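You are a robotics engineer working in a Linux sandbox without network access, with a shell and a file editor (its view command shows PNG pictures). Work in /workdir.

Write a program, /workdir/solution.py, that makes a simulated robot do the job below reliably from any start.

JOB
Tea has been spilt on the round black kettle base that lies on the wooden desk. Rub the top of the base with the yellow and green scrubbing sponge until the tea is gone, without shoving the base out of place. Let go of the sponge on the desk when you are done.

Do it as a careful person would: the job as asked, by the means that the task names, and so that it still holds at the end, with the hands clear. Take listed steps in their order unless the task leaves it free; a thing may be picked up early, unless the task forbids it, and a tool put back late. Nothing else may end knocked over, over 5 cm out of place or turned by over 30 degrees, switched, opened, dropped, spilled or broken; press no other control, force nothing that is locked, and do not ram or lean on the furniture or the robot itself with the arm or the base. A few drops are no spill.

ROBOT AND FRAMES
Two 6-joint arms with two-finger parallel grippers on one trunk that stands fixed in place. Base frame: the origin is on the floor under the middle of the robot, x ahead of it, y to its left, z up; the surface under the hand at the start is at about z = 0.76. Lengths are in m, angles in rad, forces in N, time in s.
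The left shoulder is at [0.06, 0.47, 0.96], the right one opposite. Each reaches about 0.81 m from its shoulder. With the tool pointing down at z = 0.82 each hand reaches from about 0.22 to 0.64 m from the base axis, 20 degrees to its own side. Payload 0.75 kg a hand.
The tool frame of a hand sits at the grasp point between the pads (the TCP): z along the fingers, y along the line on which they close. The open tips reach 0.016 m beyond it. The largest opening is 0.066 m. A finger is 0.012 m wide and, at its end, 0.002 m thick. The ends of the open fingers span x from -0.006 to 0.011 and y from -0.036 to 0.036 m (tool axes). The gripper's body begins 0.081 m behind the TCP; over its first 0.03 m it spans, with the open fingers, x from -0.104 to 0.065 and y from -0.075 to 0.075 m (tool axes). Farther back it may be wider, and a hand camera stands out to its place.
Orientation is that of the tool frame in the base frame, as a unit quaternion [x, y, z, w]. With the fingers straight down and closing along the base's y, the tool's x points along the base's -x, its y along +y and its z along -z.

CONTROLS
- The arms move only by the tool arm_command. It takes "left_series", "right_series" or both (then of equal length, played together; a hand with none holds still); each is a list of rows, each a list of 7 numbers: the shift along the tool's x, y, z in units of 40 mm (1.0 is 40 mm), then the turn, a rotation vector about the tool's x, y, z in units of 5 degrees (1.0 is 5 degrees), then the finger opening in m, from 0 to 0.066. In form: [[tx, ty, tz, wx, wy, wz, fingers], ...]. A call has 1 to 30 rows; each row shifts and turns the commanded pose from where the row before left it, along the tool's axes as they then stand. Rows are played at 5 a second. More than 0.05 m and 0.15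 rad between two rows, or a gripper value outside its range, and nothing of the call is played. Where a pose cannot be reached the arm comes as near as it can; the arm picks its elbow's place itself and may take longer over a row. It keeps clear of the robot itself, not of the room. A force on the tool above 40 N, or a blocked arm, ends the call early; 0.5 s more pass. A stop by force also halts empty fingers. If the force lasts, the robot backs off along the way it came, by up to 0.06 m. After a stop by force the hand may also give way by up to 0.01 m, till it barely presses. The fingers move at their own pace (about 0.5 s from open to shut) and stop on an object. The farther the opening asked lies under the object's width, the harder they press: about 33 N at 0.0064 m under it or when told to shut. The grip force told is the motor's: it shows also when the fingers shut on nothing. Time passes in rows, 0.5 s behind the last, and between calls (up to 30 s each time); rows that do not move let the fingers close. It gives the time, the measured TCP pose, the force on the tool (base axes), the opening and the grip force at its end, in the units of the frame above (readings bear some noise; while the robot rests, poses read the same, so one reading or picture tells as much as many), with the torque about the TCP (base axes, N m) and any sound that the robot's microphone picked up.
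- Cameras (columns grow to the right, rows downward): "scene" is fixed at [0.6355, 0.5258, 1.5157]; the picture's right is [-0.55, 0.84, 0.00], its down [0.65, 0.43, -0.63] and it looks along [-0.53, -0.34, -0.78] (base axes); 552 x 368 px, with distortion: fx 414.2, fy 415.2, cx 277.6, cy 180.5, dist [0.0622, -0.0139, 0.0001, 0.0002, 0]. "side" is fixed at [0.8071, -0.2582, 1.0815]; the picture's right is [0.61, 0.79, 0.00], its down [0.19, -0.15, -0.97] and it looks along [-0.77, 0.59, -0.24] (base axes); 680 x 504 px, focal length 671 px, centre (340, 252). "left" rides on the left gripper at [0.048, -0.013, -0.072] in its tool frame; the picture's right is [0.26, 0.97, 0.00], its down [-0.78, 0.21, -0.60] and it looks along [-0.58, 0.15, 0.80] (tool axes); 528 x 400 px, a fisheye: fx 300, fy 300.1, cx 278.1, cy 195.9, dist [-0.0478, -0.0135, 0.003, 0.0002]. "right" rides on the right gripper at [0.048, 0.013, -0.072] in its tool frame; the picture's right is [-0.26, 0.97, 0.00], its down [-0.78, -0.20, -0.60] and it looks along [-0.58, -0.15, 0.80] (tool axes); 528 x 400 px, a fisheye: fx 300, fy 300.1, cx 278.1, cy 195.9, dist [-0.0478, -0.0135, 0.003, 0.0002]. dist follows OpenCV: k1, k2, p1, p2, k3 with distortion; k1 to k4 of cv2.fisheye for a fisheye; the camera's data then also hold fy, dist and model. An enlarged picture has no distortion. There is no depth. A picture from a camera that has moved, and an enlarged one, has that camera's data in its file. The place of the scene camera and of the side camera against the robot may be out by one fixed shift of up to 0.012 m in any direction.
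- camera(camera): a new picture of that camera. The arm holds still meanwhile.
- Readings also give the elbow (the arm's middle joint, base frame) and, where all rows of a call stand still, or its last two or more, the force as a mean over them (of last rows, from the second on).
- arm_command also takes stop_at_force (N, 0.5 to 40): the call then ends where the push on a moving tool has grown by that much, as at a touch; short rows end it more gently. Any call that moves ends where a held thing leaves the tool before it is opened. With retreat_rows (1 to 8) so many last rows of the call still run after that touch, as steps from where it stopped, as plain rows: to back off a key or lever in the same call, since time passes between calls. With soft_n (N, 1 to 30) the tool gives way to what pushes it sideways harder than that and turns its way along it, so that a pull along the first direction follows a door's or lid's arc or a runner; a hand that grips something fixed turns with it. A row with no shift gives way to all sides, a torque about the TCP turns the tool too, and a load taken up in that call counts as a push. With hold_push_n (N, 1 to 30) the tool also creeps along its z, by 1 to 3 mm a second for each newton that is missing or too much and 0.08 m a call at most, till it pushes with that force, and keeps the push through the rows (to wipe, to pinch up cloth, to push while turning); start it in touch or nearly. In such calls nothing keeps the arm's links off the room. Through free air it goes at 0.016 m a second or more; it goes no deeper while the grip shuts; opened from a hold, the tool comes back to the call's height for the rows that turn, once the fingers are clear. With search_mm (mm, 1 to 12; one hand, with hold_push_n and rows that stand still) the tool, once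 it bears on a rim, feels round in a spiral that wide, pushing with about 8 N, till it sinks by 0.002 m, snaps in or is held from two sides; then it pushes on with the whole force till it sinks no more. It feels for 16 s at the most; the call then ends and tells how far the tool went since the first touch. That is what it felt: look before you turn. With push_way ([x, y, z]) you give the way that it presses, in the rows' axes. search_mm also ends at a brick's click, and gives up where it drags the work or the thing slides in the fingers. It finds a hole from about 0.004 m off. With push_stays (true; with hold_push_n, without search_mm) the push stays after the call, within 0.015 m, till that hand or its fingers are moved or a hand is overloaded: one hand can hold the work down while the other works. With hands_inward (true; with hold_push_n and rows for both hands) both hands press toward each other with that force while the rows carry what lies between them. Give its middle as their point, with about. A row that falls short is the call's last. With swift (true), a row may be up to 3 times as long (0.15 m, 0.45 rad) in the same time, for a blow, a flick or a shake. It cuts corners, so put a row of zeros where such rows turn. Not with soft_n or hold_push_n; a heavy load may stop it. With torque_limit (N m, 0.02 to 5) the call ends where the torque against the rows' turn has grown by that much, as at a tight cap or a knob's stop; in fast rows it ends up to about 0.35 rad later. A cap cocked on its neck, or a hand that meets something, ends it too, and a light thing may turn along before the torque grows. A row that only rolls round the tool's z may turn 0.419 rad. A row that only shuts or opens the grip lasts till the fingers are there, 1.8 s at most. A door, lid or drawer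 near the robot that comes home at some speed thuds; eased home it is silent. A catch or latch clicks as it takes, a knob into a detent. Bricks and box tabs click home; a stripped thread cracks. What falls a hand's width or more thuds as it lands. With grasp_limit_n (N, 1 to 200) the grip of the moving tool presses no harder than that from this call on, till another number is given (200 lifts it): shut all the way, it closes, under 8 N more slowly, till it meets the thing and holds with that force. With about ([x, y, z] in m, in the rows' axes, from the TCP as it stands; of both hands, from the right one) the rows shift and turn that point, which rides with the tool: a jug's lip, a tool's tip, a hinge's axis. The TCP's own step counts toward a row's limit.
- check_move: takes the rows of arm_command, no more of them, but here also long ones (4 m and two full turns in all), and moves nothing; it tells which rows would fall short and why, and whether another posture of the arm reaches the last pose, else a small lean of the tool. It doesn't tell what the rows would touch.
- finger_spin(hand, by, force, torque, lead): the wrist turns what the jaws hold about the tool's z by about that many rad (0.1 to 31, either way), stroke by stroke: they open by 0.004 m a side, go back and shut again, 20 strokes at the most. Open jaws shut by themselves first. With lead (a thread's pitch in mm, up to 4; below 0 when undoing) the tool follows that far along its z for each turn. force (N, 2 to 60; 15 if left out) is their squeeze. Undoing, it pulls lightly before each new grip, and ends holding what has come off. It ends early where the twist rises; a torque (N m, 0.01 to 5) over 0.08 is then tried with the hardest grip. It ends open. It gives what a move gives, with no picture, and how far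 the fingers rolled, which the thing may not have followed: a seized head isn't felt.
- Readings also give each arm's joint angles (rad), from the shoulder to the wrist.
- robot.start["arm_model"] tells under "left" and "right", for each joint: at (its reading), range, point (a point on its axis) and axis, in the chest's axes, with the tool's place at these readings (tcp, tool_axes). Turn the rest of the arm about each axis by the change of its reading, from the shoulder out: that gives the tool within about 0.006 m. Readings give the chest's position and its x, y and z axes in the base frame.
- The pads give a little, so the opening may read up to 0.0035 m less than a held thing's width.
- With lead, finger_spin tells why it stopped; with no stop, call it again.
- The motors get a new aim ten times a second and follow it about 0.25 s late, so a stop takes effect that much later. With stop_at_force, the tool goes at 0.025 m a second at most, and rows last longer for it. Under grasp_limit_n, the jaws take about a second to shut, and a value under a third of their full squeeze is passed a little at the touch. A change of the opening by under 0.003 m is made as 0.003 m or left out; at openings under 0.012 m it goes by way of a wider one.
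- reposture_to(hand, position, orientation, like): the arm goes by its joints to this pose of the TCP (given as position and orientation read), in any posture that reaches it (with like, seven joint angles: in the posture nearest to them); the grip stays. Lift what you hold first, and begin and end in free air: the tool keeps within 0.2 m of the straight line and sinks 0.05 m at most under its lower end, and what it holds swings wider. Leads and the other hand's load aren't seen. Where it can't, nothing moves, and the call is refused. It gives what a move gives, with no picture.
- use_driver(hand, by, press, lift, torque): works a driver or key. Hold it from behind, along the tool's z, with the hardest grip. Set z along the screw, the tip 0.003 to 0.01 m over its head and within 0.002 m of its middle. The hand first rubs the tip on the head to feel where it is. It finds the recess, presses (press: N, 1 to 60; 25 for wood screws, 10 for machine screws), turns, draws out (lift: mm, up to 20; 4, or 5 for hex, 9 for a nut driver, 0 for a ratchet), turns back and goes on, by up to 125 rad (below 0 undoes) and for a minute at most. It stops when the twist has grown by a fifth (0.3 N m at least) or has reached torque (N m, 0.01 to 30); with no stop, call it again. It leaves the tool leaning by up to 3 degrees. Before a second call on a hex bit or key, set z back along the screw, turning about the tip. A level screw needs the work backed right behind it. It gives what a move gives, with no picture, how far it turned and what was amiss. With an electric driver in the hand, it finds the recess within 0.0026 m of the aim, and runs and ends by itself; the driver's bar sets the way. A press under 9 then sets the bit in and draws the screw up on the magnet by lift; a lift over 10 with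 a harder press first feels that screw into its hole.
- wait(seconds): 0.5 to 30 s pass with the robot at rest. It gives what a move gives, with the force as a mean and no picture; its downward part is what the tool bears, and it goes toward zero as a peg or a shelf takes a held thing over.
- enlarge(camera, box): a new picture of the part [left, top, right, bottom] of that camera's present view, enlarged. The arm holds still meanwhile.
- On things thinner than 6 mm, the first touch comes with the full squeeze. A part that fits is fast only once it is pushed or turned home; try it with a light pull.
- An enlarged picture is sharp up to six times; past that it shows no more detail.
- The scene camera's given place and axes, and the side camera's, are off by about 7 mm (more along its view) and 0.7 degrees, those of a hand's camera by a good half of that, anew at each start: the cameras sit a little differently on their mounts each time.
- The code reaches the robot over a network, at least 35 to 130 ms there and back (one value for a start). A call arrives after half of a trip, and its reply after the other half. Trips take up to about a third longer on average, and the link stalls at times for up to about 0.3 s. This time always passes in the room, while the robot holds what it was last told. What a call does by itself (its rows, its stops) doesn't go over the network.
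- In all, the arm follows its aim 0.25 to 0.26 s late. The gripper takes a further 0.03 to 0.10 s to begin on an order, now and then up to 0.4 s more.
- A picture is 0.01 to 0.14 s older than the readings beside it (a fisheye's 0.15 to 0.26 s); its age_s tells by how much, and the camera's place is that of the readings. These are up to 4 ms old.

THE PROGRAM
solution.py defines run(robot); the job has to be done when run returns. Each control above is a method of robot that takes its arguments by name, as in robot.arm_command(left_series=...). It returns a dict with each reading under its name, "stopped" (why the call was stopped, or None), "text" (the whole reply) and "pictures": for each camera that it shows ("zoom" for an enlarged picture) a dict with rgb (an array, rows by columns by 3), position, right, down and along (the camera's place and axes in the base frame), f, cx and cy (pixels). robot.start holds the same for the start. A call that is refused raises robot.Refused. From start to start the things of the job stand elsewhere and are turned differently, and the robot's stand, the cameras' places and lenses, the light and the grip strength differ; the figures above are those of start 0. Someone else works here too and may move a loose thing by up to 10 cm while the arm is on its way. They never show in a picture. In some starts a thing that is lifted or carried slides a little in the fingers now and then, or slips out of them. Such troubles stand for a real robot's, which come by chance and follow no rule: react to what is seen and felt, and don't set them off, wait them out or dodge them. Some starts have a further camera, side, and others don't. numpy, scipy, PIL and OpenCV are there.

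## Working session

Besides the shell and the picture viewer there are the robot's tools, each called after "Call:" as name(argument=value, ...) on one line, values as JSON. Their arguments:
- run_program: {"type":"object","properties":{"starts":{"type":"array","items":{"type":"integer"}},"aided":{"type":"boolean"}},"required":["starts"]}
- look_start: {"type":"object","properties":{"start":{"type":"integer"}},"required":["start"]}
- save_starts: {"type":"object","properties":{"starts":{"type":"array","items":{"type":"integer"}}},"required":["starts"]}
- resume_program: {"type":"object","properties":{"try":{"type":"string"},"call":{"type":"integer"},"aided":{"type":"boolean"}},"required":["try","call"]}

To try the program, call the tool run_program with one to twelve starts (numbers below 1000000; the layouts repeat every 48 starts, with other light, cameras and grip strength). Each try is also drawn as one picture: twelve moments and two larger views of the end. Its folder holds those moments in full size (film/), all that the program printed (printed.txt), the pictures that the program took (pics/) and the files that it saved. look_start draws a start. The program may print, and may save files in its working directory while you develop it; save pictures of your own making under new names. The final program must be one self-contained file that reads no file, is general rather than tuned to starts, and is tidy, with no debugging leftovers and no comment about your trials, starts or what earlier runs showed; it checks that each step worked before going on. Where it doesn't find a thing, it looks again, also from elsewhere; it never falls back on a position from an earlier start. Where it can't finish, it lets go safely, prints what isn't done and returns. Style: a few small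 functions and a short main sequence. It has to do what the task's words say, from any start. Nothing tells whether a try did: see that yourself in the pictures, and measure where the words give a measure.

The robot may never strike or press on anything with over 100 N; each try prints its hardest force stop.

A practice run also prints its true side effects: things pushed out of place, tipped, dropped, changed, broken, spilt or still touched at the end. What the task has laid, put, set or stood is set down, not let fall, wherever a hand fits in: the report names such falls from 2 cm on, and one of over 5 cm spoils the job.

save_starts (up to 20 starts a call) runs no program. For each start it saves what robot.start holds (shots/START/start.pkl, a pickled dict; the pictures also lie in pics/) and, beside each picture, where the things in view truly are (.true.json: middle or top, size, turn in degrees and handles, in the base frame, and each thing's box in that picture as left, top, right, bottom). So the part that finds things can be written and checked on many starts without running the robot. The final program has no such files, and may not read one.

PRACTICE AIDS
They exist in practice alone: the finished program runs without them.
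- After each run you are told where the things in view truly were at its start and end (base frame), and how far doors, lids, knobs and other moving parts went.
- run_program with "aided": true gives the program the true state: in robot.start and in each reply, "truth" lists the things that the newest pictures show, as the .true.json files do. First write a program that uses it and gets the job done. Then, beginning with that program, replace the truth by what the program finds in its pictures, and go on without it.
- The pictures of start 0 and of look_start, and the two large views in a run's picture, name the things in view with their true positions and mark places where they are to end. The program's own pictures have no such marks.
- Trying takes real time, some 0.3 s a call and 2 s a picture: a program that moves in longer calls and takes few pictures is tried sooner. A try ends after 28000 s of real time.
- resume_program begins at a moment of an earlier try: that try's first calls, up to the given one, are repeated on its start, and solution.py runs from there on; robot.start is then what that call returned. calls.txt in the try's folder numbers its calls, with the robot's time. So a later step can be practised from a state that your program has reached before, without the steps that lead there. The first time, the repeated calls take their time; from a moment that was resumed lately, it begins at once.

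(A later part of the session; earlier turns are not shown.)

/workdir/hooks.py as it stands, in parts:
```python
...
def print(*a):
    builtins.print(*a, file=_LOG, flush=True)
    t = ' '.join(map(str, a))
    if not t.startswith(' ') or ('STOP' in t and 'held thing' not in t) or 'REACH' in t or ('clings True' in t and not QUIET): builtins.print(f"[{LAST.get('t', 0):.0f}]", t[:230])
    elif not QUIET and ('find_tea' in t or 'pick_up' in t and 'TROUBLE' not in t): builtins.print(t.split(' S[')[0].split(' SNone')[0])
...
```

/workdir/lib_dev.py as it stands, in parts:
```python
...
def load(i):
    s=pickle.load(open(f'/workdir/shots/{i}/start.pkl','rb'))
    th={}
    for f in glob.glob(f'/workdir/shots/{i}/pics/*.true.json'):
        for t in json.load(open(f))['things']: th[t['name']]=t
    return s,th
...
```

```bash
cd /workdir && cat src/e_job.py; cat hooks.py
```

```text
# ---------------------------------------------------------------- looking for things

def fixed_views(robot):
    names = [name for name in robot.start["pictures"] if name not in ("left", "right")]
    return [View(robot.camera(camera=name)["pictures"][name]) for name in names]


def search(robot, hands, spot, name):
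    """Look for a thing from where the cameras are, then with the arms out of the way, then all round each arm."""
    found = spot(fixed_views(robot) + [hand.look() for hand in hands])
    if found is not None:
        return found
    for hand in hands:
        hand.park()
    views = fixed_views(robot)
    for hand in hands:
        for angle in np.sign(hand.shoulder[1]) * np.array([-0.9, 0.0, 0.9, 1.8]):
            hand.travel(at_height(hand.shoulder + 0.3 * heading(angle), 1.05), fingers_down(angle))
            views.append(hand.look())
            found = spot(views)
            if found is not None:
                return found
        hand.park()
    raise Trouble(f"the {name} is nowhere to be seen")


def make_room(hands, working):
    for hand in hands:
        if hand is not working:
            hand.park()


def look_over_base(hand, base, height, swing):
    """Bring the base into the gap between the fingers and measure it: (view, base), the base None if it isn't there."""
    sight = np.array([-0.41, -hand.mount[1] / (TIP[2] - hand.mount[2]), 1.0])
    for pitch in PITCHES:
        axes = fingers_down(hand.outward(base.middle) + swing, pitch)
        position = base.middle - axes @ (hand.mount + sight * height / -(axes @ sight)[2])
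        if hand.reaches(position, axes):
            break
    hand.travel(position, axes)
    view = hand.look()
    return view, fit_base(view, base, 0.13)


def find_base(robot, hands):
    """The hand that is nearer to the base, and the base as it sees it."""
    wrong = []
    for _ in range(3):
        middle = search(robot, hands, lambda views: spot_base(views, wrong), "kettle base")
        hand = min(hands, key=lambda one: apart(one.shoulder, middle))
        make_room(hands, hand)
        _, base = look_over_base(hand, Base(middle, np.zeros(2)), 0.26, 0.0)
        if base is not None:
            return hand, base
        wrong.append(middle)
    raise Trouble("nothing that looks like the kettle base proves to be it")


def find_tea(hand, base):
    """The base measured anew and the tea on it, as points from its middle. Glare moves between the two looks."""
    steps = np.arange(-DISH_RADIUS, DISH_RADIUS, 0.001)
    dish = at_height(np.stack(np.meshgrid(steps, steps), -1), -RIM_HEIGHT)
    inside, stains = apart(dish, np.zeros(2)) < DISH_RADIUS - 0.002, []
    for height, swing in ((0.25, -0.5), (0.23, 0.5)):
        view, base = look_over_base(hand, base, height, swing)
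        if base is None:
            raise Trouble("the kettle base is no longer where it was")
        pixels = view.pixels(view.pivot + (base.middle + dish - view.pivot) @ level(base.lean))
        shown = inside & hand.unhidden(view, pixels) & (sample(view.greenness, pixels) < 0.15)
        yellow = np.where(shown, sample(view.yellowness, pixels), np.nan)
        stains.append(cv2.GaussianBlur(np.nan_to_num(yellow - np.nanmedian(yellow)), (0, 0), 1.0))
    drops = np.min([stain - cv2.GaussianBlur(stain, (0, 0), 6) for stain in stains], axis=0) > 0.06
    puddles = cv2.blur(np.max(stains, axis=0), (5, 5)) > 0.15
    return base, dish[drops | puddles]


def map_desk(robot, hand, base, sponge):
    """Look over the desk between the sponge and the base, from its near edge on."""
    between = (base.middle + sponge.middle) / 2
    axes = fingers_down(bearing(between))
    hand.travel(hand.raised(between - 0.14 * heading(bearing(between)), axes), axes)
    views = [View(picture) for picture in robot.start["pictures"].values()] + fixed_views(robot) + [hand.look()]
    return Desk(sponge.middle, bare_desk(views))


def measure_sponge(hand, guess):
    """The sponge as a near picture shows it; None unless it lies flat near the guess."""
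    view = hand.look()
    for outline in sorted(green_outlines(view), key=len, reverse=True)[:3]:
        outline = outline[hand.unhidden(view, outline)][::3]
        if len(outline) > 30 and apart(view.on_plane(view.rays(outline.mean(0)), guess.middle[2]), guess.middle) < 0.15:
            sponge, misfit = fit_sponge(view, outline)
            if misfit < 2.0 and sponge.middle[2] < DESK_Z + 2 * SPONGE[2] and np.linalg.norm(sponge.lean) < 0.15:
                return sponge._replace(yaw=nearest(sponge.yaw, guess.yaw, np.pi))
    return None


# ---------------------------------------------------------------- handling the sponge

def grasp_pose(sponge, grip, side=1, roll=0.0, push=0.0):
    """The hand's pose on a lying sponge; it may be rolled so that one finger is low, and that finger pushed inwards."""
    ahead, across = heading(sponge.yaw), heading(sponge.yaw + np.pi / 2) * side
    axes = turn(ahead * roll * side) @ fingers_down(sponge.yaw, grip.pitch)
    low_tip = sponge.middle + ahead * grip.along + across * (push - OPEN / 2) - UP * grip.depth
    return low_tip - axes @ (TIP - [0, side * OPEN / 2, 0]), level(sponge.lean).T @ axes


def cramped(points, margin=0.0):
    return np.any(np.all(np.abs(points[..., :2]) < STAND + margin, axis=-1))


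def can_grasp(hand, sponge, grip, spare):
    stations = (grip._replace(along=0.0, depth=-0.014), grip._replace(along=grip.along + SLIDE, depth=-0.01))
    return all(hand.reaches(position, axes, spare)
               and not cramped(position + np.outer([-0.036, 0.036], axes[:, 1]), spare / 2)
               for position, axes in (grasp_pose(sponge, station) for station in stations))


def plan_grasp(hand, sponge, pitches, spare):
    """The sponge with the yaw from which this hand can take it, and the grip; None if it is out of reach."""
    facing = nearest(sponge.yaw, hand.outward(sponge.middle), np.pi)
    plans = ((sponge._replace(yaw=facing + flip), Grip(pitch=pitch)) for pitch in pitches for flip in (0.0, np.pi))
    return next((plan for plan in plans if can_grasp(hand, *plan, spare)), None)


def can_take(hand, sponge, pitches=PITCHES[:2]):
    """Whether a hand has reach to spare for the sponge, as it needs where another has laid it."""
    return plan_grasp(hand, sponge._replace(lean=np.zeros(2)), pitches, 0.023) is not None


def draw_out(hand, sponge, base):
    """Draw the sponge away from the robot's stand with both fingertips on its top; gives where it lies then."""
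    ways = [0.06 * heading(bearing(sponge.middle) + swing) for swing in (0.0, 0.5, -0.5, 1.0, -1.0)]
    way = max(ways, key=lambda one: min(apart(sponge.middle + one, base.middle), BASE_RADIUS + 0.06))
    across = sponge._replace(yaw=nearest(sponge.yaw + np.pi / 2, hand.outward(sponge.middle), np.pi))
    position, axes = grasp_pose(across, Grip(along=0.0, depth=0.006))
    hand.move(position + UP * 0.04, axes)
    for shift in (0, way, way + UP * 0.022):
        hand.move(position + shift, axes, step=0.006)
    hand.seen = sponge
    unsnag(hand)
    return sponge._replace(middle=sponge.middle + way)


def first_in_reach(hand, poses):
    return next((pose for pose in poses if hand.reaches(*pose)), poses[-1])


def push_over(hand, edge, way):
    """Push a sponge that stands on its side over onto its yellow face."""
    yaw = nearest(way, hand.outward(edge), np.pi)
    pitches = [pitch * np.sign(np.cos(yaw - hand.outward(edge))) for pitch in PITCHES]
    position, axes = first_in_reach(hand, [(edge - fingers_down(yaw, pitch) @ TIP, fingers_down(yaw, pitch))
                                           for pitch in pitches])
    for forward, rise in ((-0.035, 0.03), (-0.035, -0.016), (0.0, -0.016), (0.04, -0.006), (0.04, 0.03)):
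        hand.move(position + heading(way) * forward + UP * rise, axes, step=0.008)


def inspect(hand, sponge):
    """Measure the sponge from above. Should it stand on its side, lay it flat first."""
    for _ in range(3):
        facing = sponge._replace(yaw=hand.outward(sponge.middle))
        hand.travel(*first_in_reach(hand, [grasp_pose(facing, Grip(-0.01, -0.085, pitch)) for pitch in PITCHES]))
        measured = measure_sponge(hand, sponge)
        if measured:
            return measured
        upright = spot_upright(hand.look(), sponge.middle)
        if upright:
            push_over(hand, *upright)
        sponge = spot_sponge([hand.look()] + fixed_views(hand.robot)) or sponge
    raise Trouble("the sponge does not lie where it did")


def approach(hand, sponge, base):
    """Plan a grasp, and come down over the sponge, measuring it on the way: (sponge, grip, side of the low finger)."""
    sponge = inspect(hand, sponge)
    if cramped(sponge.middle, 0.07) and not plan_grasp(hand, sponge, PITCHES, 0.01):
        sponge = inspect(hand, draw_out(hand, sponge, base))
    plan = plan_grasp(hand, sponge, PITCHES, 0.01) or plan_grasp(hand, sponge, PITCHES, 0.0)
    if plan is None:
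        raise Trouble(f"the sponge lies out of the {hand.side} hand's reach")
    sponge, grip = plan
    side = 1 if np.sin(hand.outward(sponge.middle) - sponge.yaw) > 0 else -1
    hand.move(*grasp_pose(sponge, grip._replace(along=0.0, depth=-0.05)))
    for _ in range(4):
        hover = grasp_pose(sponge, grip._replace(along=0.0, depth=-0.014), side, ROLL, -0.005)
        hand.move(*hover, step=0.02)
        before, sponge = sponge, measure_sponge(hand, sponge)
        if sponge is None or not can_grasp(hand, sponge, grip, -0.006):
            raise Trouble("the sponge has been moved")
        if apart(before.middle, sponge.middle) < 0.003 and np.linalg.norm(hand.position - hover[0]) < 0.005:
            break
    return sponge, grip, side


def slip_over(hand, sponge, grip, side, leeway):
    """The sponge fills the open hand exactly: one finger goes down first and pushes it into line for the other.

    Gives the sponge between the fingertips. If it tilts, a finger is on its edge: the hand backs off and gives None.
    """
    def go(*stations):
        poses = [(hand.position, hand.axes)]
        for roll, push, depth, step in stations:
            position, axes = grasp_pose(sponge, grip._replace(depth=depth), side, roll, push)
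            poses += line(poses[-1], (position, turn(UP * side * YIELD * max(push, 0)) @ axes), step, 0.04)
        hand.follow(poses[1:])

    go((ROLL, -0.006, -0.012, 0.008), (ROLL, -0.006, 0.007, 0.005), (ROLL, 0.007, 0.007, 0.003), (0, 0.014, 0.007, 0.02))
    now = measure_sponge(hand, sponge)
    if now and abs((now.lean - sponge.lean) @ heading(now.yaw)[:2]) < leeway and abs(seat(hand, now)[0][1]) < 0.005:
        return now
    go((ROLL, 0.01, 0.006, 0.02), (ROLL, -0.002, 0.002, 0.004), (ROLL, -0.002, -0.016, 0.008), (0, 0, -0.016, 0.02))
    unsnag(hand)
    return None


def seat(hand, sponge):
    """Where the fingertips are from the middle of the sponge's top, in its axes, and how far it is turned from them."""
    axes = level(sponge.lean) @ hand.axes
    tip = (hand.position + axes @ TIP - sponge.middle) @ turn(UP * sponge.yaw)
    return tip, nearest(sponge.yaw - hand.yaw(hand.position, axes), 0.0)


def line_up(hand, sponge, depth):
    """Turn the open fingers till they lie square to the sponge, which else wedges in them, and lower them to a depth."""
    for _ in range(3):
        tip, twist = seat(hand, sponge)
        if abs(twist) < 0.04 and tip[2] + depth < 0.003:
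            break
        axes = turn(UP * 0.8 * twist) @ hand.axes
        hand.move(hand.position + (hand.axes - axes) @ TIP - UP * max(tip[2] + depth - 0.001, 0), axes, step=0.003)
        sponge = measure_sponge(hand, sponge)
        if sponge is None:
            break
    return sponge


def pick_up(hand, sponge, base):
    """Take the sponge by one end and lift it."""
    for leeway in (0.035, 0.04, 0.05, 0.06):
        sponge, grip, side = approach(hand, sponge, base)
        hand.seen = sponge
        between = slip_over(hand, sponge, grip, side, leeway)
        seated = between and line_up(hand, between, grip.depth)
        if seated:
            along, _, height = seat(hand, seated)[0]
            hand.grip, hand.seen = grip._replace(along=along, depth=-height), seated
            hand.set_fingers(SQUEEZE)
            hand.move(hand.position + UP * CARRY, step=0.01)
            return
        if between:
            let_go(hand)
    raise Trouble("the fingers did not get round the sponge")


def carry(hand, position, axes):
    """Move the held sponge, turning it about its middle."""
    hand.move(position, axes, step=0.02, about=TIP + turn([0, hand.grip.pitch, 0]) @ [hand.grip.along, 0, 0])


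def clings(hand):
    """Whether the sponge has come along with the raised hand: it shows between the fingertips and does not lie flat."""
    gap = np.stack(np.meshgrid(np.linspace(-0.006, 0.01, 10), np.linspace(-0.031, 0.031, 40)), -1)
    for rise in (0.015, 0.0):
        if hand.green_share(at_height(gap, TIP[2])) < 0.01:
            break
        now, before = measure_sponge(hand, hand.seen._replace(middle=hand.position)), hand.seen
        if now is None or now.middle[2] > before.middle[2] + 0.01 or np.linalg.norm(now.lean - before.lean) > 0.14:
            return True
        hand.move(hand.position + UP * rise, step=0.005)
    return False


def tip_depth(hand):
    """How far the fingertips are under the top of the lying sponge."""
    return hand.seen.middle[2] - (hand.position + hand.axes @ TIP)[2]


def slide_out(hand, forward):
    """Open the fingers, slide them forward and then up, wriggling lest the sponge wedge between them."""
    hand.set_fingers(OPEN)
    position, axes = hand.position, hand.axes
    shifts = [heading(hand.yaw(position, axes)) * way for way in np.arange(0, forward + 0.001, 0.003)]
    shifts += [shifts[-1] + UP * rise for rise in np.linspace(0, max(tip_depth(hand) + 0.016, 0), 6)]
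    wriggle = [turn(UP * 0.07 * np.sin(k * np.pi / 2)) @ axes for k in range(len(shifts) - 1)] + [axes]
    hand.follow((position + (axes - now) @ TIP + shift, now) for shift, now in zip(shifts, wriggle))


def unsnag(hand):
    """Should the foam have caught on one fingertip, pin it down with the other and open the hand."""
    depths = [0.005, 0.007, 0.009, 0.007, 0.011]
    while clings(hand):
        if not depths:
            raise Trouble("the sponge clings to the fingers")
        hand.set_fingers(PINCH)
        hand.move(hand.position + UP * (tip_depth(hand) - depths.pop(0)), step=0.005)
        slide_out(hand, 0.0)


def let_go(hand):
    slide_out(hand, SLIDE)
    unsnag(hand)


def free_place(desk, base, hand, taker):
    """Where and how this hand can lay the sponge on bare desk for a taker, near the line from its home to the base."""
    (home, bare), top = desk, min(hand.seen.middle[2], DESK_Z + SPONGE[2] + 0.008)
    way = (base.middle - home)[:2]
    aside = apart(GRID, home[:2] + np.clip((GRID - home[:2]) @ way / (way @ way + 1e-9), 0, 1)[..., None] * way)
    gap = apart(GRID, base.middle) - BASE_RADIUS
    stretch = np.maximum(apart(GRID, hand.shoulder), apart(GRID, taker.shoulder)) - REACH
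    cost = aside + 0.2 * apart(GRID, home) - 0.3 * bare + np.maximum(stretch + 0.07, 0) + np.maximum(0.085 - gap, 0)
    free = (gap > 0.055) & ((aside < 0.035) | (bare > 0.4))
    now, swings = hand.yaw(hand.position, hand.axes), sorted(np.arange(-12, 12) * np.pi / 12, key=abs)
    for pitches, usable in ((PITCHES[:2], (bare > 0.8) & (stretch < -0.01)), (PITCHES[:4], free & (stretch < 0.03))):
        for cell, swing in product(GRID[usable][np.argsort(cost[usable])][:1000], swings):
            sponge = Sponge(at_height(cell, top), now + swing, hand.seen.lean)
            spine = cell + np.outer([-0.015, 0.025, 0.025 + SLIDE], heading(sponge.yaw)[:2])
            if (sample(free, (spine - GRID[0, 0])[:, ::-1] / CELL).all()
                    and can_grasp(hand, sponge, hand.grip, 0.01) and can_take(taker, sponge, pitches)):
                return sponge
    raise Trouble("there is no free place for the sponge")


def put_down(hand, place):
    """Lay the sponge down; gives it as it is then seen to lie."""
    position, axes = grasp_pose(place, hand.grip)
    hand.seen = place
    carry(hand, position + UP * CARRY, axes)
    hand.move(position + UP * 0.002, axes, step=0.008)
    let_go(hand)
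    return inspect(hand, place)


def fetch_sponge(hands, wiper, desk, base, sponge):
    """Get the sponge into the wiping hand; where that cannot reach it, the other hand first brings it over."""
    helper = next(hand for hand in hands if hand is not wiper)
    farther = apart(helper.shoulder, sponge.middle) - apart(wiper.shoulder, sponge.middle)
    if not can_take(wiper, sponge) and farther < 0.04:
        make_room(hands, helper)
        pick_up(helper, sponge, base)
        sponge = put_down(helper, free_place(desk, base, helper, wiper))
    make_room(hands, wiper)
    pick_up(wiper, sponge._replace(lean=np.zeros(2)), base)


# ---------------------------------------------------------------- rubbing

def rub_pose(hand, base, yaw, tilt, out, height):
    """The pose with the sponge's free edge that far out from the base's middle and that high over its top."""
    grip = hand.grip
    edge = base.middle - heading(yaw) * out + UP * (height - RIM_HEIGHT)
    tip = edge + fingers_down(yaw, tilt) @ ([-grip.along, 0, grip.depth] - EDGE)
    axes = fingers_down(yaw, tilt + grip.pitch)
    return tip - axes @ TIP, level(base.lean).T @ axes


def plan_strokes(hand, base, tea):
    """(yaw, tilt) of overlapping strokes from the base's middle to its rim, over the tea or else all round."""
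    strokes = {}
    for yaw in hand.outward(base.middle) + np.linspace(-2.6, 2.6, 61):
        for tilt in (0.6, 0.45, 0.27):
            if all(hand.reaches(*rub_pose(hand, base, yaw, tilt, out, 0.015)) for out in (0.0, DISH_RADIUS)):
                strokes[yaw] = tilt
    chosen = []
    if not len(tea):
        tea = np.array([heading(angle) for angle in np.linspace(0, 2 * np.pi, 24)]) * 0.04

    def covered(yaw, half_width):
        return (tea @ heading(yaw) < 0.005) & (np.abs(tea @ heading(yaw + np.pi / 2)) < half_width)

    while strokes and len(chosen) < 10:
        best = max(strokes, key=lambda yaw: covered(yaw, 0.016).sum())
        if not covered(best, 0.016).any():
            break
        chosen.append((best, strokes[best]))
        tea = tea[~covered(best, 0.019)]
    return sorted(chosen)


def rub(hand, base, tea, press):
    """Rub out to the rim and back along each stroke, measuring the base before each and easing off if it gives."""
    strokes = plan_strokes(hand, base, tea)
    if not strokes:
        raise Trouble("the tea is out of reach")
    for number, (yaw, tilt) in enumerate(strokes):
        for _ in range(3):
            carry(hand, *rub_pose(hand, base, yaw, tilt, 0.02, 0.02))
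            before, base = base, fit_base(hand.look(), base, 0.13)
            if base is None:
                raise Trouble("the kettle base is no longer where it was")
            if apart(before.middle, base.middle) < 0.012:
                break
        if number and apart(before.middle, base.middle) > 0.008:
            press -= 0.003
        outs = np.linspace(0.0, DISH_RADIUS - 0.007, 14)
        hand.follow([rub_pose(hand, base, yaw, tilt, 0.0, height) for height in np.linspace(0.014, 0.004 - press, 5)]
                    + [rub_pose(hand, base, yaw, tilt, out, 0.004 - press) for out in outs])
        hand.follow([rub_pose(hand, base, yaw, tilt, out, -press) for out in outs[::-1]]
                    + [rub_pose(hand, base, yaw, tilt, 0.0, height) for height in (0.0, 0.015, 0.03)])
    return base


# ---------------------------------------------------------------- the job

def clear_hands(hands, desk, base):
    """After a mishap: lay the sponge down if it is still held, and get the fingers free of it."""
    for hand in hands:
        for _ in range(3):
            try:
                if hand.holds():
                    hand.move(at_height(hand.position, max(hand.position[2], DESK_Z + 0.075)), step=0.01)
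                    put_down(hand, free_place(desk, base, hand, hand))
                elif hand.fingers < OPEN or hand.position[2] < DESK_Z + 0.05:
                    let_go(hand)
                hand.park()
                break
            except (Trouble, hand.robot.Refused) as trouble:
                print(f"While clearing the {hand.side} hand: {trouble}.")


def run(robot):
    hands = [Hand(robot, "left"), Hand(robot, "right")]
    desk, base, rubs, undone = None, None, 0, "the tea is not wiped up"
    for round_ in range(ROUNDS + 1):
        try:
            wiper, base = find_base(robot, hands)
            base, tea = find_tea(wiper, base)
            clean = rubs and len(tea) <= (0 if rubs < 3 else 30)
            undone = "the sponge is not seen to lie on the desk" if clean else "the tea is not wiped up"
            sponge = search(robot, hands, spot_sponge, "sponge")
            if clean and apart(sponge.middle, base.middle) > BASE_RADIUS + 0.03:
                wiper.park()
                print("The tea is gone and the sponge lies on the desk.")
                return
            if round_ < ROUNDS:
                desk = desk or map_desk(robot, wiper, base, sponge)
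                fetch_sponge(hands, wiper, desk, base, sponge)
                if not clean:
                    base, rubs = rub(wiper, base, tea, PRESS + 0.002 * min(rubs, 2)), rubs + 1
                put_down(wiper, free_place(desk, base, wiper, wiper))
        except (Trouble, robot.Refused) as trouble:
            print(f"Beginning again: {trouble}.")
            clear_hands(hands, desk, base)
    clear_hands(hands, desk, base)
    print(f"Not done: {undone}.")


# ---- development hooks
np.set_printoptions(precision=4, suppress=True, linewidth=170)
LAST = {}; QUIET = False
def _wrap_robot(robot):
    class R:
        start = robot.start; Refused = robot.Refused
        def __getattr__(self, name):
            f = getattr(robot, name)
            def g(**k):
                r = f(**k)
                for t in r.get('truth') or []: LAST[t['name']] = t
                if 't' in r: LAST['t'] = r['t']; LAST['reply'] = r
                if r.get('stopped'): print('   STOP', r['stopped'][:110])
                for key in r:
                    if 'reach' in key: print('   REACH', key[:100])
                return r
            return g
    for t in robot.start.get('truth') or []: LAST[t['name']] = t
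    return R()
def mm(v): return (np.asarray(v) * 1000).round().astype(int).tolist()
def deg(v): return np.degrees(v).round(1).tolist()
def tru():
    s, b = LAST.get('sponge'), LAST.get('kettle base')
    return f"S{s and mm(s['centre'] + [s['top_z']])} B{b and (mm(b['centre'][:2]), b['yaw'])}"
def st(h, tag=''): print(f"{str(tag):7s} t{LAST.get('t', 0):.0f}", mm(h.position), h.squeeze, tru())
def zoom(robot, cam, P, r=0.07):
    if cam not in zoom.c: zoom.c[cam] = View(robot.camera(camera=cam)['pictures'][cam])
    v = zoom.c[cam]; P = np.array(P, float)
    u = v.pixels(P); k = r / np.linalg.norm(v.position - P) * v.focal[0]; H, W = v.image.shape[:2]
    box = [int(max(0, u[0] - k * 1.3)), int(max(0, u[1] - k)), int(min(W, u[0] + k * 1.3)), int(min(H, u[1] + k))]
    if box[2] - box[0] > 20 and box[3] - box[1] > 20: return robot.enlarge(camera=cam, box=box)
zoom.c = {}
def resume(robot, side='left', grip=OPEN):
    robot.start.setdefault('pictures', {})
    if side not in robot.start['pictures']: robot.start['pictures'].update(robot.camera(camera=side)['pictures'])
    a = Hand(robot, side); a.grip = grip; return a
import builtins, functools
_LOG = open('log.txt', 'w'); SUM = []
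def print(*a):
    builtins.print(*a, file=_LOG, flush=True)
    t = ' '.join(map(str, a))
    if not t.startswith(' ') or ('STOP' in t and 'held thing' not in t) or 'REACH' in t or ('clings True' in t and not QUIET): builtins.print(f"[{LAST.get('t', 0):.0f}]", t[:230])
    elif not QUIET and ('find_tea' in t or 'pick_up' in t and 'TROUBLE' not in t): builtins.print(t.split(' S[')[0].split(' SNone')[0])
def _log(name, show):
    f = globals()[name]
    def g(*a, **k):
        try: r = f(*a, **k)
        except Trouble as e: print(f" t{LAST.get('t', 0):.0f} {name} TROUBLE {e}", tru()); raise
        print(f" t{LAST.get('t', 0):.0f} {name}", show(r, *a)); return r
    globals()[name] = g
def _sp(s): return f"{mm(s.middle)} {deg(s.yaw):.0f} {deg(s.lean)}"
_log('fit_sponge', lambda r, *a: f"{_sp(r[0])} e{r[1]:.2f} n{len(a[1])} {tru()}")
_log('fit_base', lambda r, *a: r and f"{mm(r.middle)} {deg(r.lean)} n{fit_base.dbg[0]} e{fit_base.dbg[1]:.2f} {tru()}")
_log('find_tea', lambda r, *a: f"{len(r[1])} {len(r[1]) and mm(r[1].mean(0))}")
_log('pick_up', lambda r, h, *a: f"{h.side} {mm(h.grip)} {h.squeeze} {tru()} shift{mm(h.shift)}")
_log('seat', lambda r, *a: f"{mm(r[0])} {deg(r[1])}")
_log('free_place', lambda r, *a: _sp(r))
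_log('clings', lambda r, *a: f"{r} {tru()}")
_log('plan_strokes', lambda r, *a: deg(np.array(r)))
_run = run
def run(robot):
    robot = _wrap_robot(robot)
    try: _run(robot)
    finally:
        b = LAST.get('kettle base')
        if b:
            for cam in ('scene', 'side'):
                if cam in robot.start['pictures']: zoom(robot, cam, b['centre'], 0.09)
```

```bash
cd /workdir && cat runs/039_start12030/log.txt | cut -c1-170 | sed -n 1,90p; ls runs/039_start12030/pics | head -80; cat mont.py
```

```text
 t7 fit_base [541, 166, 784] [-2.2, -0.1] n31 e0.33 S[395, -134, 776, 792] B([540, 170], -90.0)
 t10 fit_base [544, 166, 785] [-2.7, -1.2] n29 e0.35 S[395, -134, 776, 792] B([540, 170], -90.0)
 t14 fit_base [542, 167, 783] [-2.0, 0.3] n32 e0.26 S[395, -134, 776, 792] B([540, 170], -90.0)
 t14 find_tea 2589 [-42, 4, -6]
 t27 fit_sponge [396, -128, 789] 44 [2.0, 3.6] e0.33 n153 S[395, -134, 776, 792] B([540, 170], -90.0)
 t30 fit_sponge [393, -129, 786] 45 [3.0, 3.1] e0.36 n185 S[395, -134, 776, 792] B([540, 170], -90.0)
 t36 fit_sponge [388, -122, 789] 52 [2.3, 4.1] e0.37 n137 S[389, -131, 776, 792] B([540, 170], -90.0)
 t36 seat [24, 1, -10] -1.0
 t36 seat [24, 1, -10] -1.0
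 t38 fit_sponge [388, -122, 790] 53 [2.1, 4.4] e0.39 n135 S[389, -131, 776, 792] B([540, 170], -90.0)
 t38 seat [25, 1, -18] 0.5
 t38 seat [25, 1, -18] 0.5
   STOP stopped in row 3 (right hand): the held thing left the tool; the commanded pose is now the measured one
 t43 pick_up right [25, 18, 0] 5.1 S[388, -131, 821, 838] B([540, 170], -90.0) shift[-2, -6, 3]
 t43 free_place [415, 0, 790] -83 [2.1, 4.4]
 t58 clings False S[418, -12, 776, 792] B([540, 170], -90.0)
 t66 fit_sponge [412, -2, 791] 94 [1.7, 5.7] e0.31 n121 S[418, -12, 776, 792] B([540, 170], -90.0)
 t76 fit_sponge [416, -13, 791] 91 [-2.0, 1.5] e0.29 n131 S[418, -12, 776, 792] B([540, 170], -90.0)
 t80 fit_sponge [413, -14, 790] 91 [-1.3, 1.9] e1.02 n153 S[418, -12, 776, 792] B([540, 170], -90.0)
 t82 fit_sponge [413, -15, 790] 91 [-1.6, 2.0] e0.97 n150 S[418, -12, 776, 792] B([540, 170], -90.0)
 t87 fit_sponge [423, -16, 789] 99 [-2.1, 1.8] e0.94 n146 S[425, -13, 776, 792] B([540, 170], -90.0)
 t87 seat [26, 0, -4] 0.3
 t87 seat [26, 0, -4] 0.3
 t90 fit_sponge [422, -15, 789] 102 [-2.3, 2.8] e2.60 n116 S[426, -13, 776, 792] B([540, 170], -90.0)
 t97 clings False S[423, -14, 776, 792] B([540, 170], -90.0)
 t103 fit_sponge [423, -16, 792] 100 [-2.5, 1.4] e0.28 n124 S[423, -14, 776, 792] B([540, 170], -90.0)
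 t107 fit_sponge [419, -17, 790] 99 [-2.0, 1.9] e0.91 n152 S[423, -14, 776, 792] B([540, 170], -90.0)
 t109 fit_sponge [419, -18, 790] 99 [-2.0, 2.0] e0.91 n147 S[423, -14, 776, 792] B([540, 170], -90.0)
 t114 fit_sponge [429, -18, 789] 110 [-3.1, 1.8] e0.69 n140 S[431, -12, 776, 792] B([540, 170], -90.0)
 t114 seat [26, 1, -5] 2.6
 t114 seat [26, 1, -5] 2.6
 t117 fit_sponge [426, -24, 788] 103 [-5.2, 1.9] e9.46 n121 S[432, -12, 776, 792] B([540, 170], -90.0)
 t124 clings False S[432, -15, 776, 792] B([540, 170], -90.0)
 t129 fit_sponge [432, -16, 792] 110 [-2.4, 1.3] e0.27 n122 S[432, -15, 776, 792] B([540, 170], -90.0)
 t133 fit_sponge [429, -19, 791] 109 [-2.8, 1.6] e0.49 n139 S[432, -15, 776, 792] B([540, 170], -90.0)
 t135 fit_sponge [429, -19, 791] 109 [-2.9, 1.8] e0.53 n140 S[432, -15, 776, 792] B([540, 170], -90.0)
 t140 fit_sponge [436, -18, 790] 117 [-3.0, 1.6] e0.81 n133 S[437, -14, 776, 792] B([540, 170], -90.0)
 t140 seat [27, 1, -8] 0.1
 t140 seat [27, 1, -8] 0.1
 t143 fit_sponge [437, -22, 789] 116 [-3.9, 1.2] e4.31 n107 S[438, -13, 776, 792] B([540, 170], -90.0)
 t151 clings False S[441, -16, 776, 792] B([540, 170], -90.0)
 t155 fit_sponge [440, -18, 791] 119 [-2.1, 1.8] e0.26 n109 S[441, -16, 776, 792] B([540, 170], -90.0)
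 t159 fit_sponge [439, -21, 792] 119 [-2.8, 1.6] e0.72 n141 S[441, -16, 776, 792] B([540, 170], -90.0)
 t160 fit_sponge [439, -21, 792] 119 [-3.0, 1.8] e0.59 n141 S[441, -16, 776, 792] B([540, 170], -90.0)
 t166 fit_sponge [448, -15, 790] 124 [-3.4, 1.6] e0.80 n128 S[448, -11, 776, 792] B([540, 170], -90.0)
 t166 seat [28, 0, -9] -3.0
 t166 seat [28, 0, -9] -3.0
 t168 fit_sponge [448, -14, 790] 125 [-3.3, 1.9] e1.78 n112 S[448, -10, 776, 792] B([540, 170], -90.0)
 t168 seat [30, 0, -17] 0.1
 t170 fit_sponge [453, -19, 789] 128 [-4.1, 1.4] e5.42 n112 S[448, -11, 776, 792] B([540, 170], -90.0)
 t178 clings False S[449, -12, 776, 792] B([540, 170], -90.0)
 t178 pick_up TROUBLE the fingers did not get round the sponge S[449, -12, 776, 792] B([540, 170], -90.0)
Beginning again: the fingers did not get round the sponge.
 t189 fit_base [540, 167, 784] [-2.1, 0.2] n30 e0.27 S[449, -12, 776, 792] B([540, 170], -90.0)
 t192 fit_base [543, 167, 786] [-2.4, -1.0] n30 e0.37 S[449, -12, 776, 792] B([540, 170], -90.0)
 t195 fit_base [542, 167, 783] [-2.0, 0.3] n29 e0.25 S[449, -12, 776, 792] B([540, 170], -90.0)
 t195 find_tea 2577 [-42, 3, -6]
 t206 fit_sponge [443, -6, 789] 126 [0.9, 5.8] e0.35 n163 S[449, -12, 776, 792] B([540, 170], -90.0)
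 t211 fit_sponge [440, -5, 784] 127 [3.4, 2.4] e0.45 n134 S[449, -12, 776, 792] B([540, 170], -90.0)
 t213 fit_sponge [440, -4, 783] 127 [3.9, 2.5] e0.46 n132 S[449, -12, 776, 792] B([540, 170], -90.0)
 t218 fit_sponge [450, 1, 782] 116 [4.0, 2.0] e0.65 n144 S[456, -7, 776, 793] B([540, 170], -90.0)
 t218 seat [27, 0, -5] -2.2
 t218 seat [27, 0, -5] -2.2
 t221 fit_sponge [453, 0, 781] 116 [7.6, -0.1] e4.40 n146 S[457, -7, 776, 792] B([540, 170], -90.0)
 t229 clings False S[459, -6, 776, 792] B([540, 170], -90.0)
 t236 fit_sponge [453, 0, 790] 114 [0.6, 6.2] e0.36 n157 S[459, -6, 776, 792] B([540, 170], -90.0)
 t241 fit_sponge [450, 1, 785] 115 [2.7, 2.3] e0.61 n148 S[459, -6, 776, 792] B([540, 170], -90.0)
 t243 fit_sponge [451, 2, 785] 115 [3.4, 2.2] e0.46 n131 S[459, -6, 776, 792] B([540, 170], -90.0)
 t248 fit_sponge [459, 5, 783] 105 [2.9, 2.9] e1.01 n145 S[466, -3, 776, 792] B([540, 170], -90.0)
 t248 seat [28, 0, -7] -1.6
 t248 seat [28, 0, -7] -1.6
 t251 fit_sponge [461, 5, 782] 104 [4.8, 0.7] e6.55 n149 S[466, -3, 776, 792] B([540, 170], -90.0)
 t259 clings False S[468, -1, 776, 792] B([540, 170], -90.0)
 t265 fit_sponge [460, 8, 792] 102 [1.2, 5.8] e0.33 n149 S[468, -1, 776, 792] B([540, 170], -90.0)
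 t270 fit_sponge [457, 7, 787] 103 [1.3, 3.7] e0.82 n135 S[468, -1, 776, 792] B([540, 170], -90.0)
 t272 fit_sponge [457, 7, 786] 103 [1.6, 3.6] e0.88 n133 S[468, -1, 776, 792] B([540, 170], -90.0)
 t277 fit_sponge [467, 7, 785] 96 [1.9, 3.6] e1.19 n149 S[475, -1, 776, 792] B([540, 170], -90.0)
 t277 seat [27, -1, -5] 0.7
 t277 seat [27, -1, -5] 0.7
 t280 fit_sponge [467, 7, 785] 90 [2.9, 5.4] e1.42 n146 S[477, -1, 776, 793] B([540, 170], -90.0)
 t280 seat [30, -1, -13] -4.5
 t282 fit_sponge [468, 4, 784] 94 [5.0, -0.6] e5.27 n170 S[476, -3, 776, 792] B([540, 170], -90.0)
 t290 clings False S[476, -1, 776, 792] B([540, 170], -90.0)
 t295 fit_sponge [470, 9, 792] 90 [1.6, 5.1] e0.34 n133 S[476, -1, 776, 792] B([540, 170], -90.0)
 t299 fit_sponge [466, 8, 789] 91 [0.5, 3.4] e0.97 n147 S[476, -1, 776, 792] B([540, 170], -90.0)
 t301 fit_sponge [466, 8, 788] 91 [0.7, 3.4] e0.90 n144 S[476, -1, 776, 792] B([540, 170], -90.0)
 t307 fit_sponge [478, 13, 786] 73 [3.8, 2.2] e1.29 n151 S[486, -3, 776, 792] B([540, 170], -90.0)
 t307 seat [27, -1, 3] -9.6
 t307 seat [27, -1, 3] -9.6
 t318 clings False S[481, 33, 793, 825] B([540, 170], -90.0)
000_left.json
000_left.png
000_right.json
000_right.png
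000_scene.json
000_scene.png
000_side.json
000_side.png
001_scene.json
001_scene.png
002_side.json
002_side.png
004_left.json
004_left.png
006_right.json
006_right.png
011_left.json
011_left.png
014_left.json
014_left.png
018_left.json
018_left.png
019_scene.json
019_scene.png
020_side.json
020_side.png
022_left.json
022_left.png
024_right.json
024_right.png
026_scene.json
026_scene.png
027_side.json
027_side.png
029_left.json
029_left.png
035_right.json
035_right.png
040_right.json
040_right.png
044_right.json
044_right.png
047_right.json
047_right.png
059_right.json
059_right.png
065_right.json
065_right.png
072_left.json
072_left.png
077_left.json
077_left.png
080_left.json
080_left.png
084_left.json
084_left.png
087_left.json
087_left.png
093_left.json
093_left.png
099_left.json
099_left.png
103_left.json
103_left.png
107_left.json
107_left.png
110_left.json
110_left.png
114_left.json
114_left.png
119_left.json
119_left.png
124_left.json
124_left.png
129_left.json
129_left.png
132_left.json
132_left.png
136_left.json
136_left.png
import sys,glob,cv2,numpy as np
# mont.py out cols width files...
out,cols,w=sys.argv[1],int(sys.argv[2]),int(sys.argv[3]); ims=[]
for f in sys.argv[4:]:
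    im=cv2.imread(f); im=cv2.resize(im,(w,int(w*im.shape[0]/im.shape[1])),interpolation=cv2.INTER_AREA)
    cv2.putText(im,'/'.join(f.split('/')[-3::2])[:-4] if 'runs' in f else f.split('/')[-1][:-4],(3,14),0,0.45,(255,255,0),1); ims.append(im)
h=max(i.shape[0] for i in ims); ims=[np.pad(i,((0,h-i.shape[0]),(0,0),(0,0))) for i in ims]
while len(ims)%cols: ims.append(ims[0]*0)
cv2.imwrite(out,np.vstack([np.hstack(ims[i:i+cols]) for i in range(0,len(ims),cols)]))
```

```bash
cd /workdir && P=runs/039_start12030/pics; python3 mont.py my/a.png 3 528 $P/077_left.png $P/084_left.png $P/087_left.png $P/110_left.png $P/114_left.png $P/136_left.png; cat runs/039_start12030/calls.txt | sed -n 68,90p | cut -c1-200
```

```text
68 81.6 s wait
69 81.6 s camera
70 86.0 s arm_command
71 87.1 s wait
72 87.1 s camera
73 88.9 s arm_command
74 90.0 s wait
75 90.0 s camera
76 91.4 s arm_command
77 96.4 s arm_command
78 97.4 s wait
79 97.5 s camera
80 98.8 s arm_command
81 100.7 s arm_command
82 101.8 s arm_command
83 102.9 s wait
84 102.9 s camera
85 104.8 s arm_command
86 105.7 s arm_command
87 106.7 s wait
88 106.8 s camera
89 107.6 s arm_command
90 108.6 s wait
```

View /workdir/my/a.png

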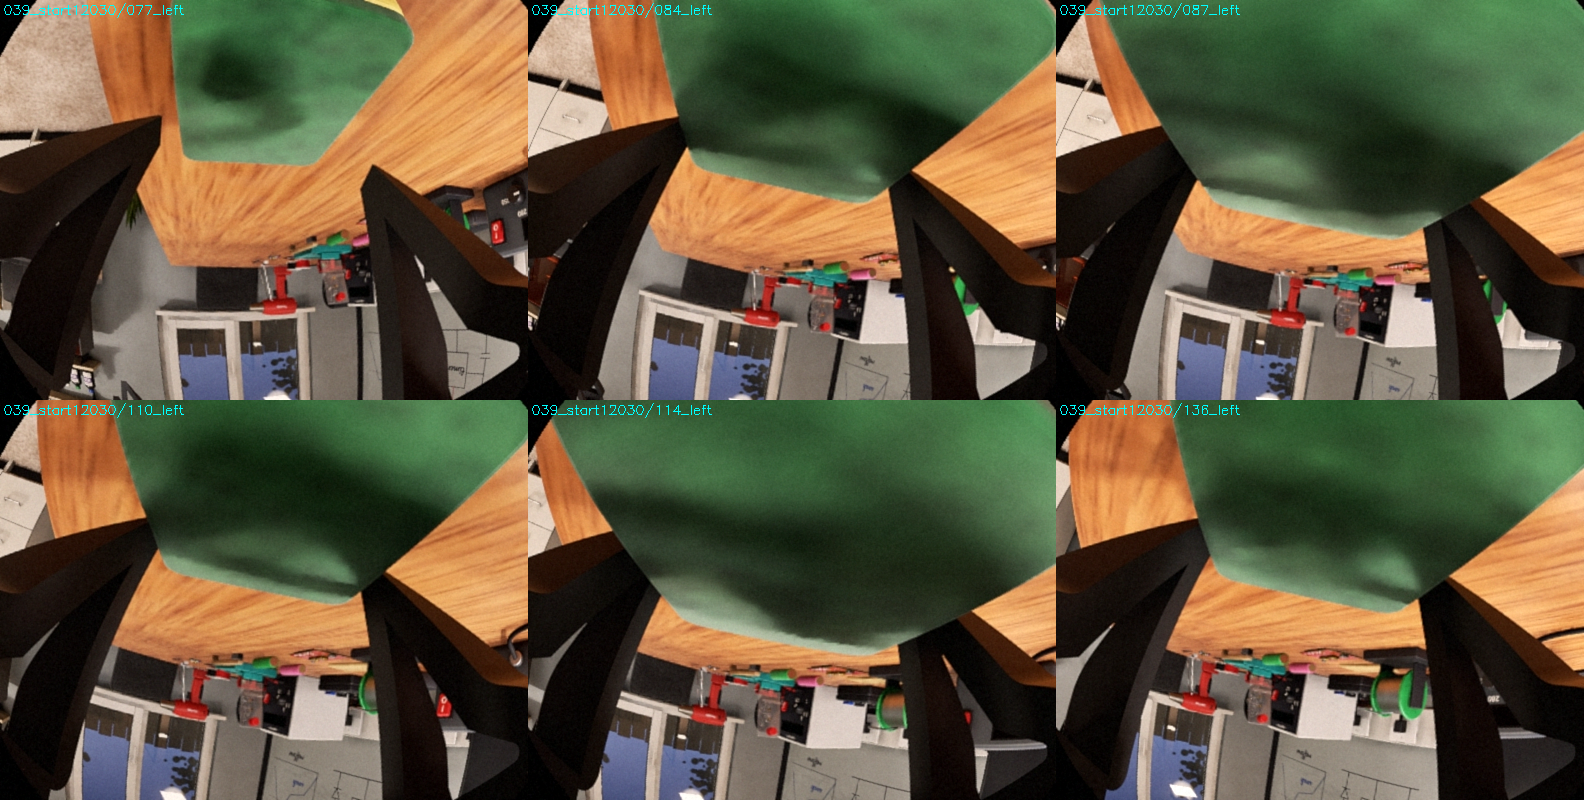

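```bash
cd /workdir && sed -n 1,25p t_rub.py; cat runs/039_start12030/pics/114_left.json; cat ed.py; cat rep.py
```

```text
from main import *
import json,glob,re,sys,pickle
np.set_printoptions(precision=1,suppress=True,linewidth=170)
def pic(f):
    j=json.load(open(f[:-4]+'.json')); j['rgb']=cv2.imread(f)[...,::-1].copy(); return j
def cases(run):
    """(name, tag, view, logged base, truth S, truth B) for every fit_base"""
    for d in sorted(glob.glob(f'runs/{run}_start*')):
        if not os.path.exists(d+'/log.txt'): continue
        log=open(d+'/log.txt').read().split('\n')
        calls=[l.split() for l in open(d+'/calls.txt')]
        cams=[float(c[1]) for c in calls if len(c)>3 and c[3]=='camera']
        files=[f for f in sorted(glob.glob(d+'/pics/*.png')) if not os.path.basename(f).startswith('000') and 'zoom' not in f]
        left=[(t,f) for t,f in zip(cams,files) if f.endswith('left.png')]
        s0=pic(d+'/pics/000_left.png'); st=pickle.load(open(f"shots/{d.split('start')[1]}/start.pkl",'rb'))
        A0=Rotation.from_quat(st['left_orientation']).as_matrix(); v0=View(s0)
        mount=(v0.position-st['left_position'])@A0; cam=A0.T@v0.axes
        shift=np.array(eval(re.findall(r'pick_up left.*shift(\[.*\])','\n'.join(log))[-1]))/1000 if 'pick_up left' in '\n'.join(log) else None
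        if shift is None: continue
        phase='look'; held=None
        for l in log:
            if 'plan_strokes' in l: phase='rub'
            if 'free_place' in l and phase=='rub': phase='end'
            m=re.match(r' t\d+ pick_up left (\[.*?\])',l)
            if m: held=np.array(eval(m[1]))/1000
{"position": [0.3983, 0.0353, 0.8166], "right": [0.8497, 0.5178, -0.0999], "down": [0.2684, -0.2616, 0.9271], "along": [0.4539, -0.8146, -0.3613], "f": 300.0, "cx": 278.1, "cy": 195.9, "fy": 300.1, "dist": [-0.0478, -0.0135, 0.003, 0.0002], "model": "fisheye", "age_s": 0.159}def sub(f,old,new):
    f='src/'+f; s=open(f).read(); assert s.count(old)>=1,(f,old); open(f,'w').write(s.replace(old,new))
def block(f,start,end,new):
    f='src/'+f; s=open(f).read(); i=s.index(start); j=s.index(end,i); open(f,'w').write(s[:i]+new+s[j:])
A,B,C,D,E='a_head.py','b_vision.py','c_fit.py','d_hand.py','e_job.py'
import sys,glob,re,os,subprocess
# rep.py RUN : base moves, clings, troubles and a montage of the last looks at the base
run=sys.argv[1]; files=[]
for d in sorted(glob.glob(f'runs/{run}_start*'),key=os.path.getmtime):
    if os.path.exists(d+'/log.txt'):
        t=open(d+'/log.txt').read(); B=re.findall(r'B\(\[(-?\d+), (-?\d+)\], (\S+)\)',t)
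        print(d[5:], B[0] if B else None, '->', B[-1] if B else None, 'cling',t.count('clings True'),'trouble',t.count('Beginning'),'stops',t.count('STOP'), 'strokes',[s.count('[')-1 for s in re.findall(r'plan_strokes (.*)',t)])
    z=sorted(glob.glob(d+'/pics/*zoom*.png'))
    if z: files.append(z[0])
if files: subprocess.run(['python3','mont.py','my/a.png','4','460']+files)
```

```bash
cd /workdir && cat > t_vig.py <<'EOF'
from main import *
import json,glob,re,sys
np.set_printoptions(precision=1,suppress=True,linewidth=170)
def pic(f):
    j=json.load(open(f[:-4]+'.json')); j['rgb']=cv2.imread(f)[...,::-1].copy(); return j
for d in sorted(glob.glob('runs/03[89]_start*')):
    for side in ('left','right'):
        fs=sorted(glob.glob(d+f'/pics/*_{side}.png'))[:25]
        m=np.max([cv2.imread(f).max(2) for f in fs],0); j=pic(fs[0])
        yy,xx=np.nonzero(m[:150]<25); 
        if len(yy)==0: print(d,side,'none'); continue
        r=np.hypot(xx-j['cx'],yy-j['cy'])
        print(d[5:],side,m.shape,j['f'],j['cx'],j['cy'],len(r),np.percentile(r,1)/j['f'], np.percentile(r[xx>j['cx']],1)/j['f'] if (xx>j['cx']).any() else None)
EOF
python3 t_vig.py
```

```text
038_start1036 left (400, 528) 300.0 278.1 195.9 941 1.0413441098280491 1.0413086326253933
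038_start1036 right (400, 528) 300.0 278.1 195.9 941 1.0413441098280491 1.0413086326253933
038_start2034 left (400, 528) 300.0 278.1 195.9 940 1.0413784880953745 1.0416073002854391
038_start2034 right (400, 528) 300.0 278.1 195.9 941 1.0413441098280491 1.0413086326253933
038_start3039 left (400, 528) 300.0 278.1 195.9 958 0.4360618160817646 1.0419166876362616
038_start3039 right (400, 528) 300.0 278.1 195.9 941 1.0413441098280491 1.0413086326253933
038_start4054 left (400, 528) 300.0 278.1 195.9 903 1.042983647459954 1.041910929845725
038_start4054 right (400, 528) 300.0 278.1 195.9 902 1.0430165652101644 1.042883800557319
038_start5086 left (400, 528) 300.0 278.1 195.9 985 1.0394380746773693 1.0392834770905064
038_start5086 right (400, 528) 300.0 278.1 195.9 941 1.0413441098280491 1.0413086326253933
038_start6093 left (400, 528) 300.0 278.1 195.9 941 1.0413441098280491 1.0413086326253933
038_start6093 right (400, 528) 300.0 278.1 195.9 879 1.0440904387037448 1.043940695284233
038_start7103 left (400, 528) 300.0 278.1 195.9 938 1.0413781039898902 1.041910929845725
038_start7103 right (400, 528) 300.0 278.1 195.9 941 1.0413441098280491 1.0413086326253933
038_start8107 left (400, 528) 300.0 278.1 195.9 937 1.0414009580127779 1.0413086326253933
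038_start8107 right (400, 528) 300.0 278.1 195.9 941 1.0413441098280491 1.0413086326253933
039_start12000 left (400, 528) 300.0 278.1 195.9 947 1.0411283408849896 1.0393391795542648
039_start12000 right (400, 528) 300.0 278.1 195.9 991 1.0388988815985918 1.0413086326253933
039_start12003 left (400, 528) 300.0 278.1 195.9 939 1.0413432135543697 1.0413568869931622
039_start12003 right (400, 528) 300.0 278.1 195.9 964 1.0399224696622236 1.0413086326253933
039_start12011 left (400, 528) 300.0 278.1 195.9 941 1.0413441098280491 1.0413086326253933
039_start12011 right (400, 528) 300.0 278.1 195.9 939 1.0413782960426323 1.0413086326253933
039_start12013 left (400, 528) 300.0 278.1 195.9 967 1.0400396784918757 1.0413086326253933
039_start12013 right (400, 528) 300.0 278.1 195.9 899 1.043237375740621 1.043350686383321
039_start12023 left (400, 528) 300.0 278.1 195.9 984 1.0395217483545756 1.0392834770905064
039_start12023 right (400, 528) 300.0 278.1 195.9 941 1.0413441098280491 1.0413086326253933
039_start12025 left (400, 528) 300.0 278.1 195.9 876 1.0440908856374274 1.043940695284233
039_start12025 right (400, 528) 300.0 278.1 195.9 941 1.0413441098280491 1.0413086326253933
039_start12026 left (400, 528) 300.0 278.1 195.9 920 1.0423079732067566 1.0419166876362616
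039_start12026 right (400, 528) 300.0 278.1 195.9 984 1.0395217483545756 1.0392834770905064
039_start12027 left (400, 528) 300.0 278.1 195.9 936 1.0413777198844059 1.0419168792084568
039_start12027 right (400, 528) 300.0 278.1 195.9 887 1.0438361940196514 1.043940695284233
039_start12030 left (400, 528) 300.0 278.1 195.9 941 1.0413441098280491 1.0413086326253933
039_start12030 right (400, 528) 300.0 278.1 195.9 941 1.0413441098280491 1.0413086326253933
039_start12037 left (400, 528) 300.0 278.1 195.9 950 1.0410034447768381 1.0413086326253933
039_start12037 right (400, 528) 300.0 278.1 195.9 941 1.0413441098280491 1.0413086326253933
```

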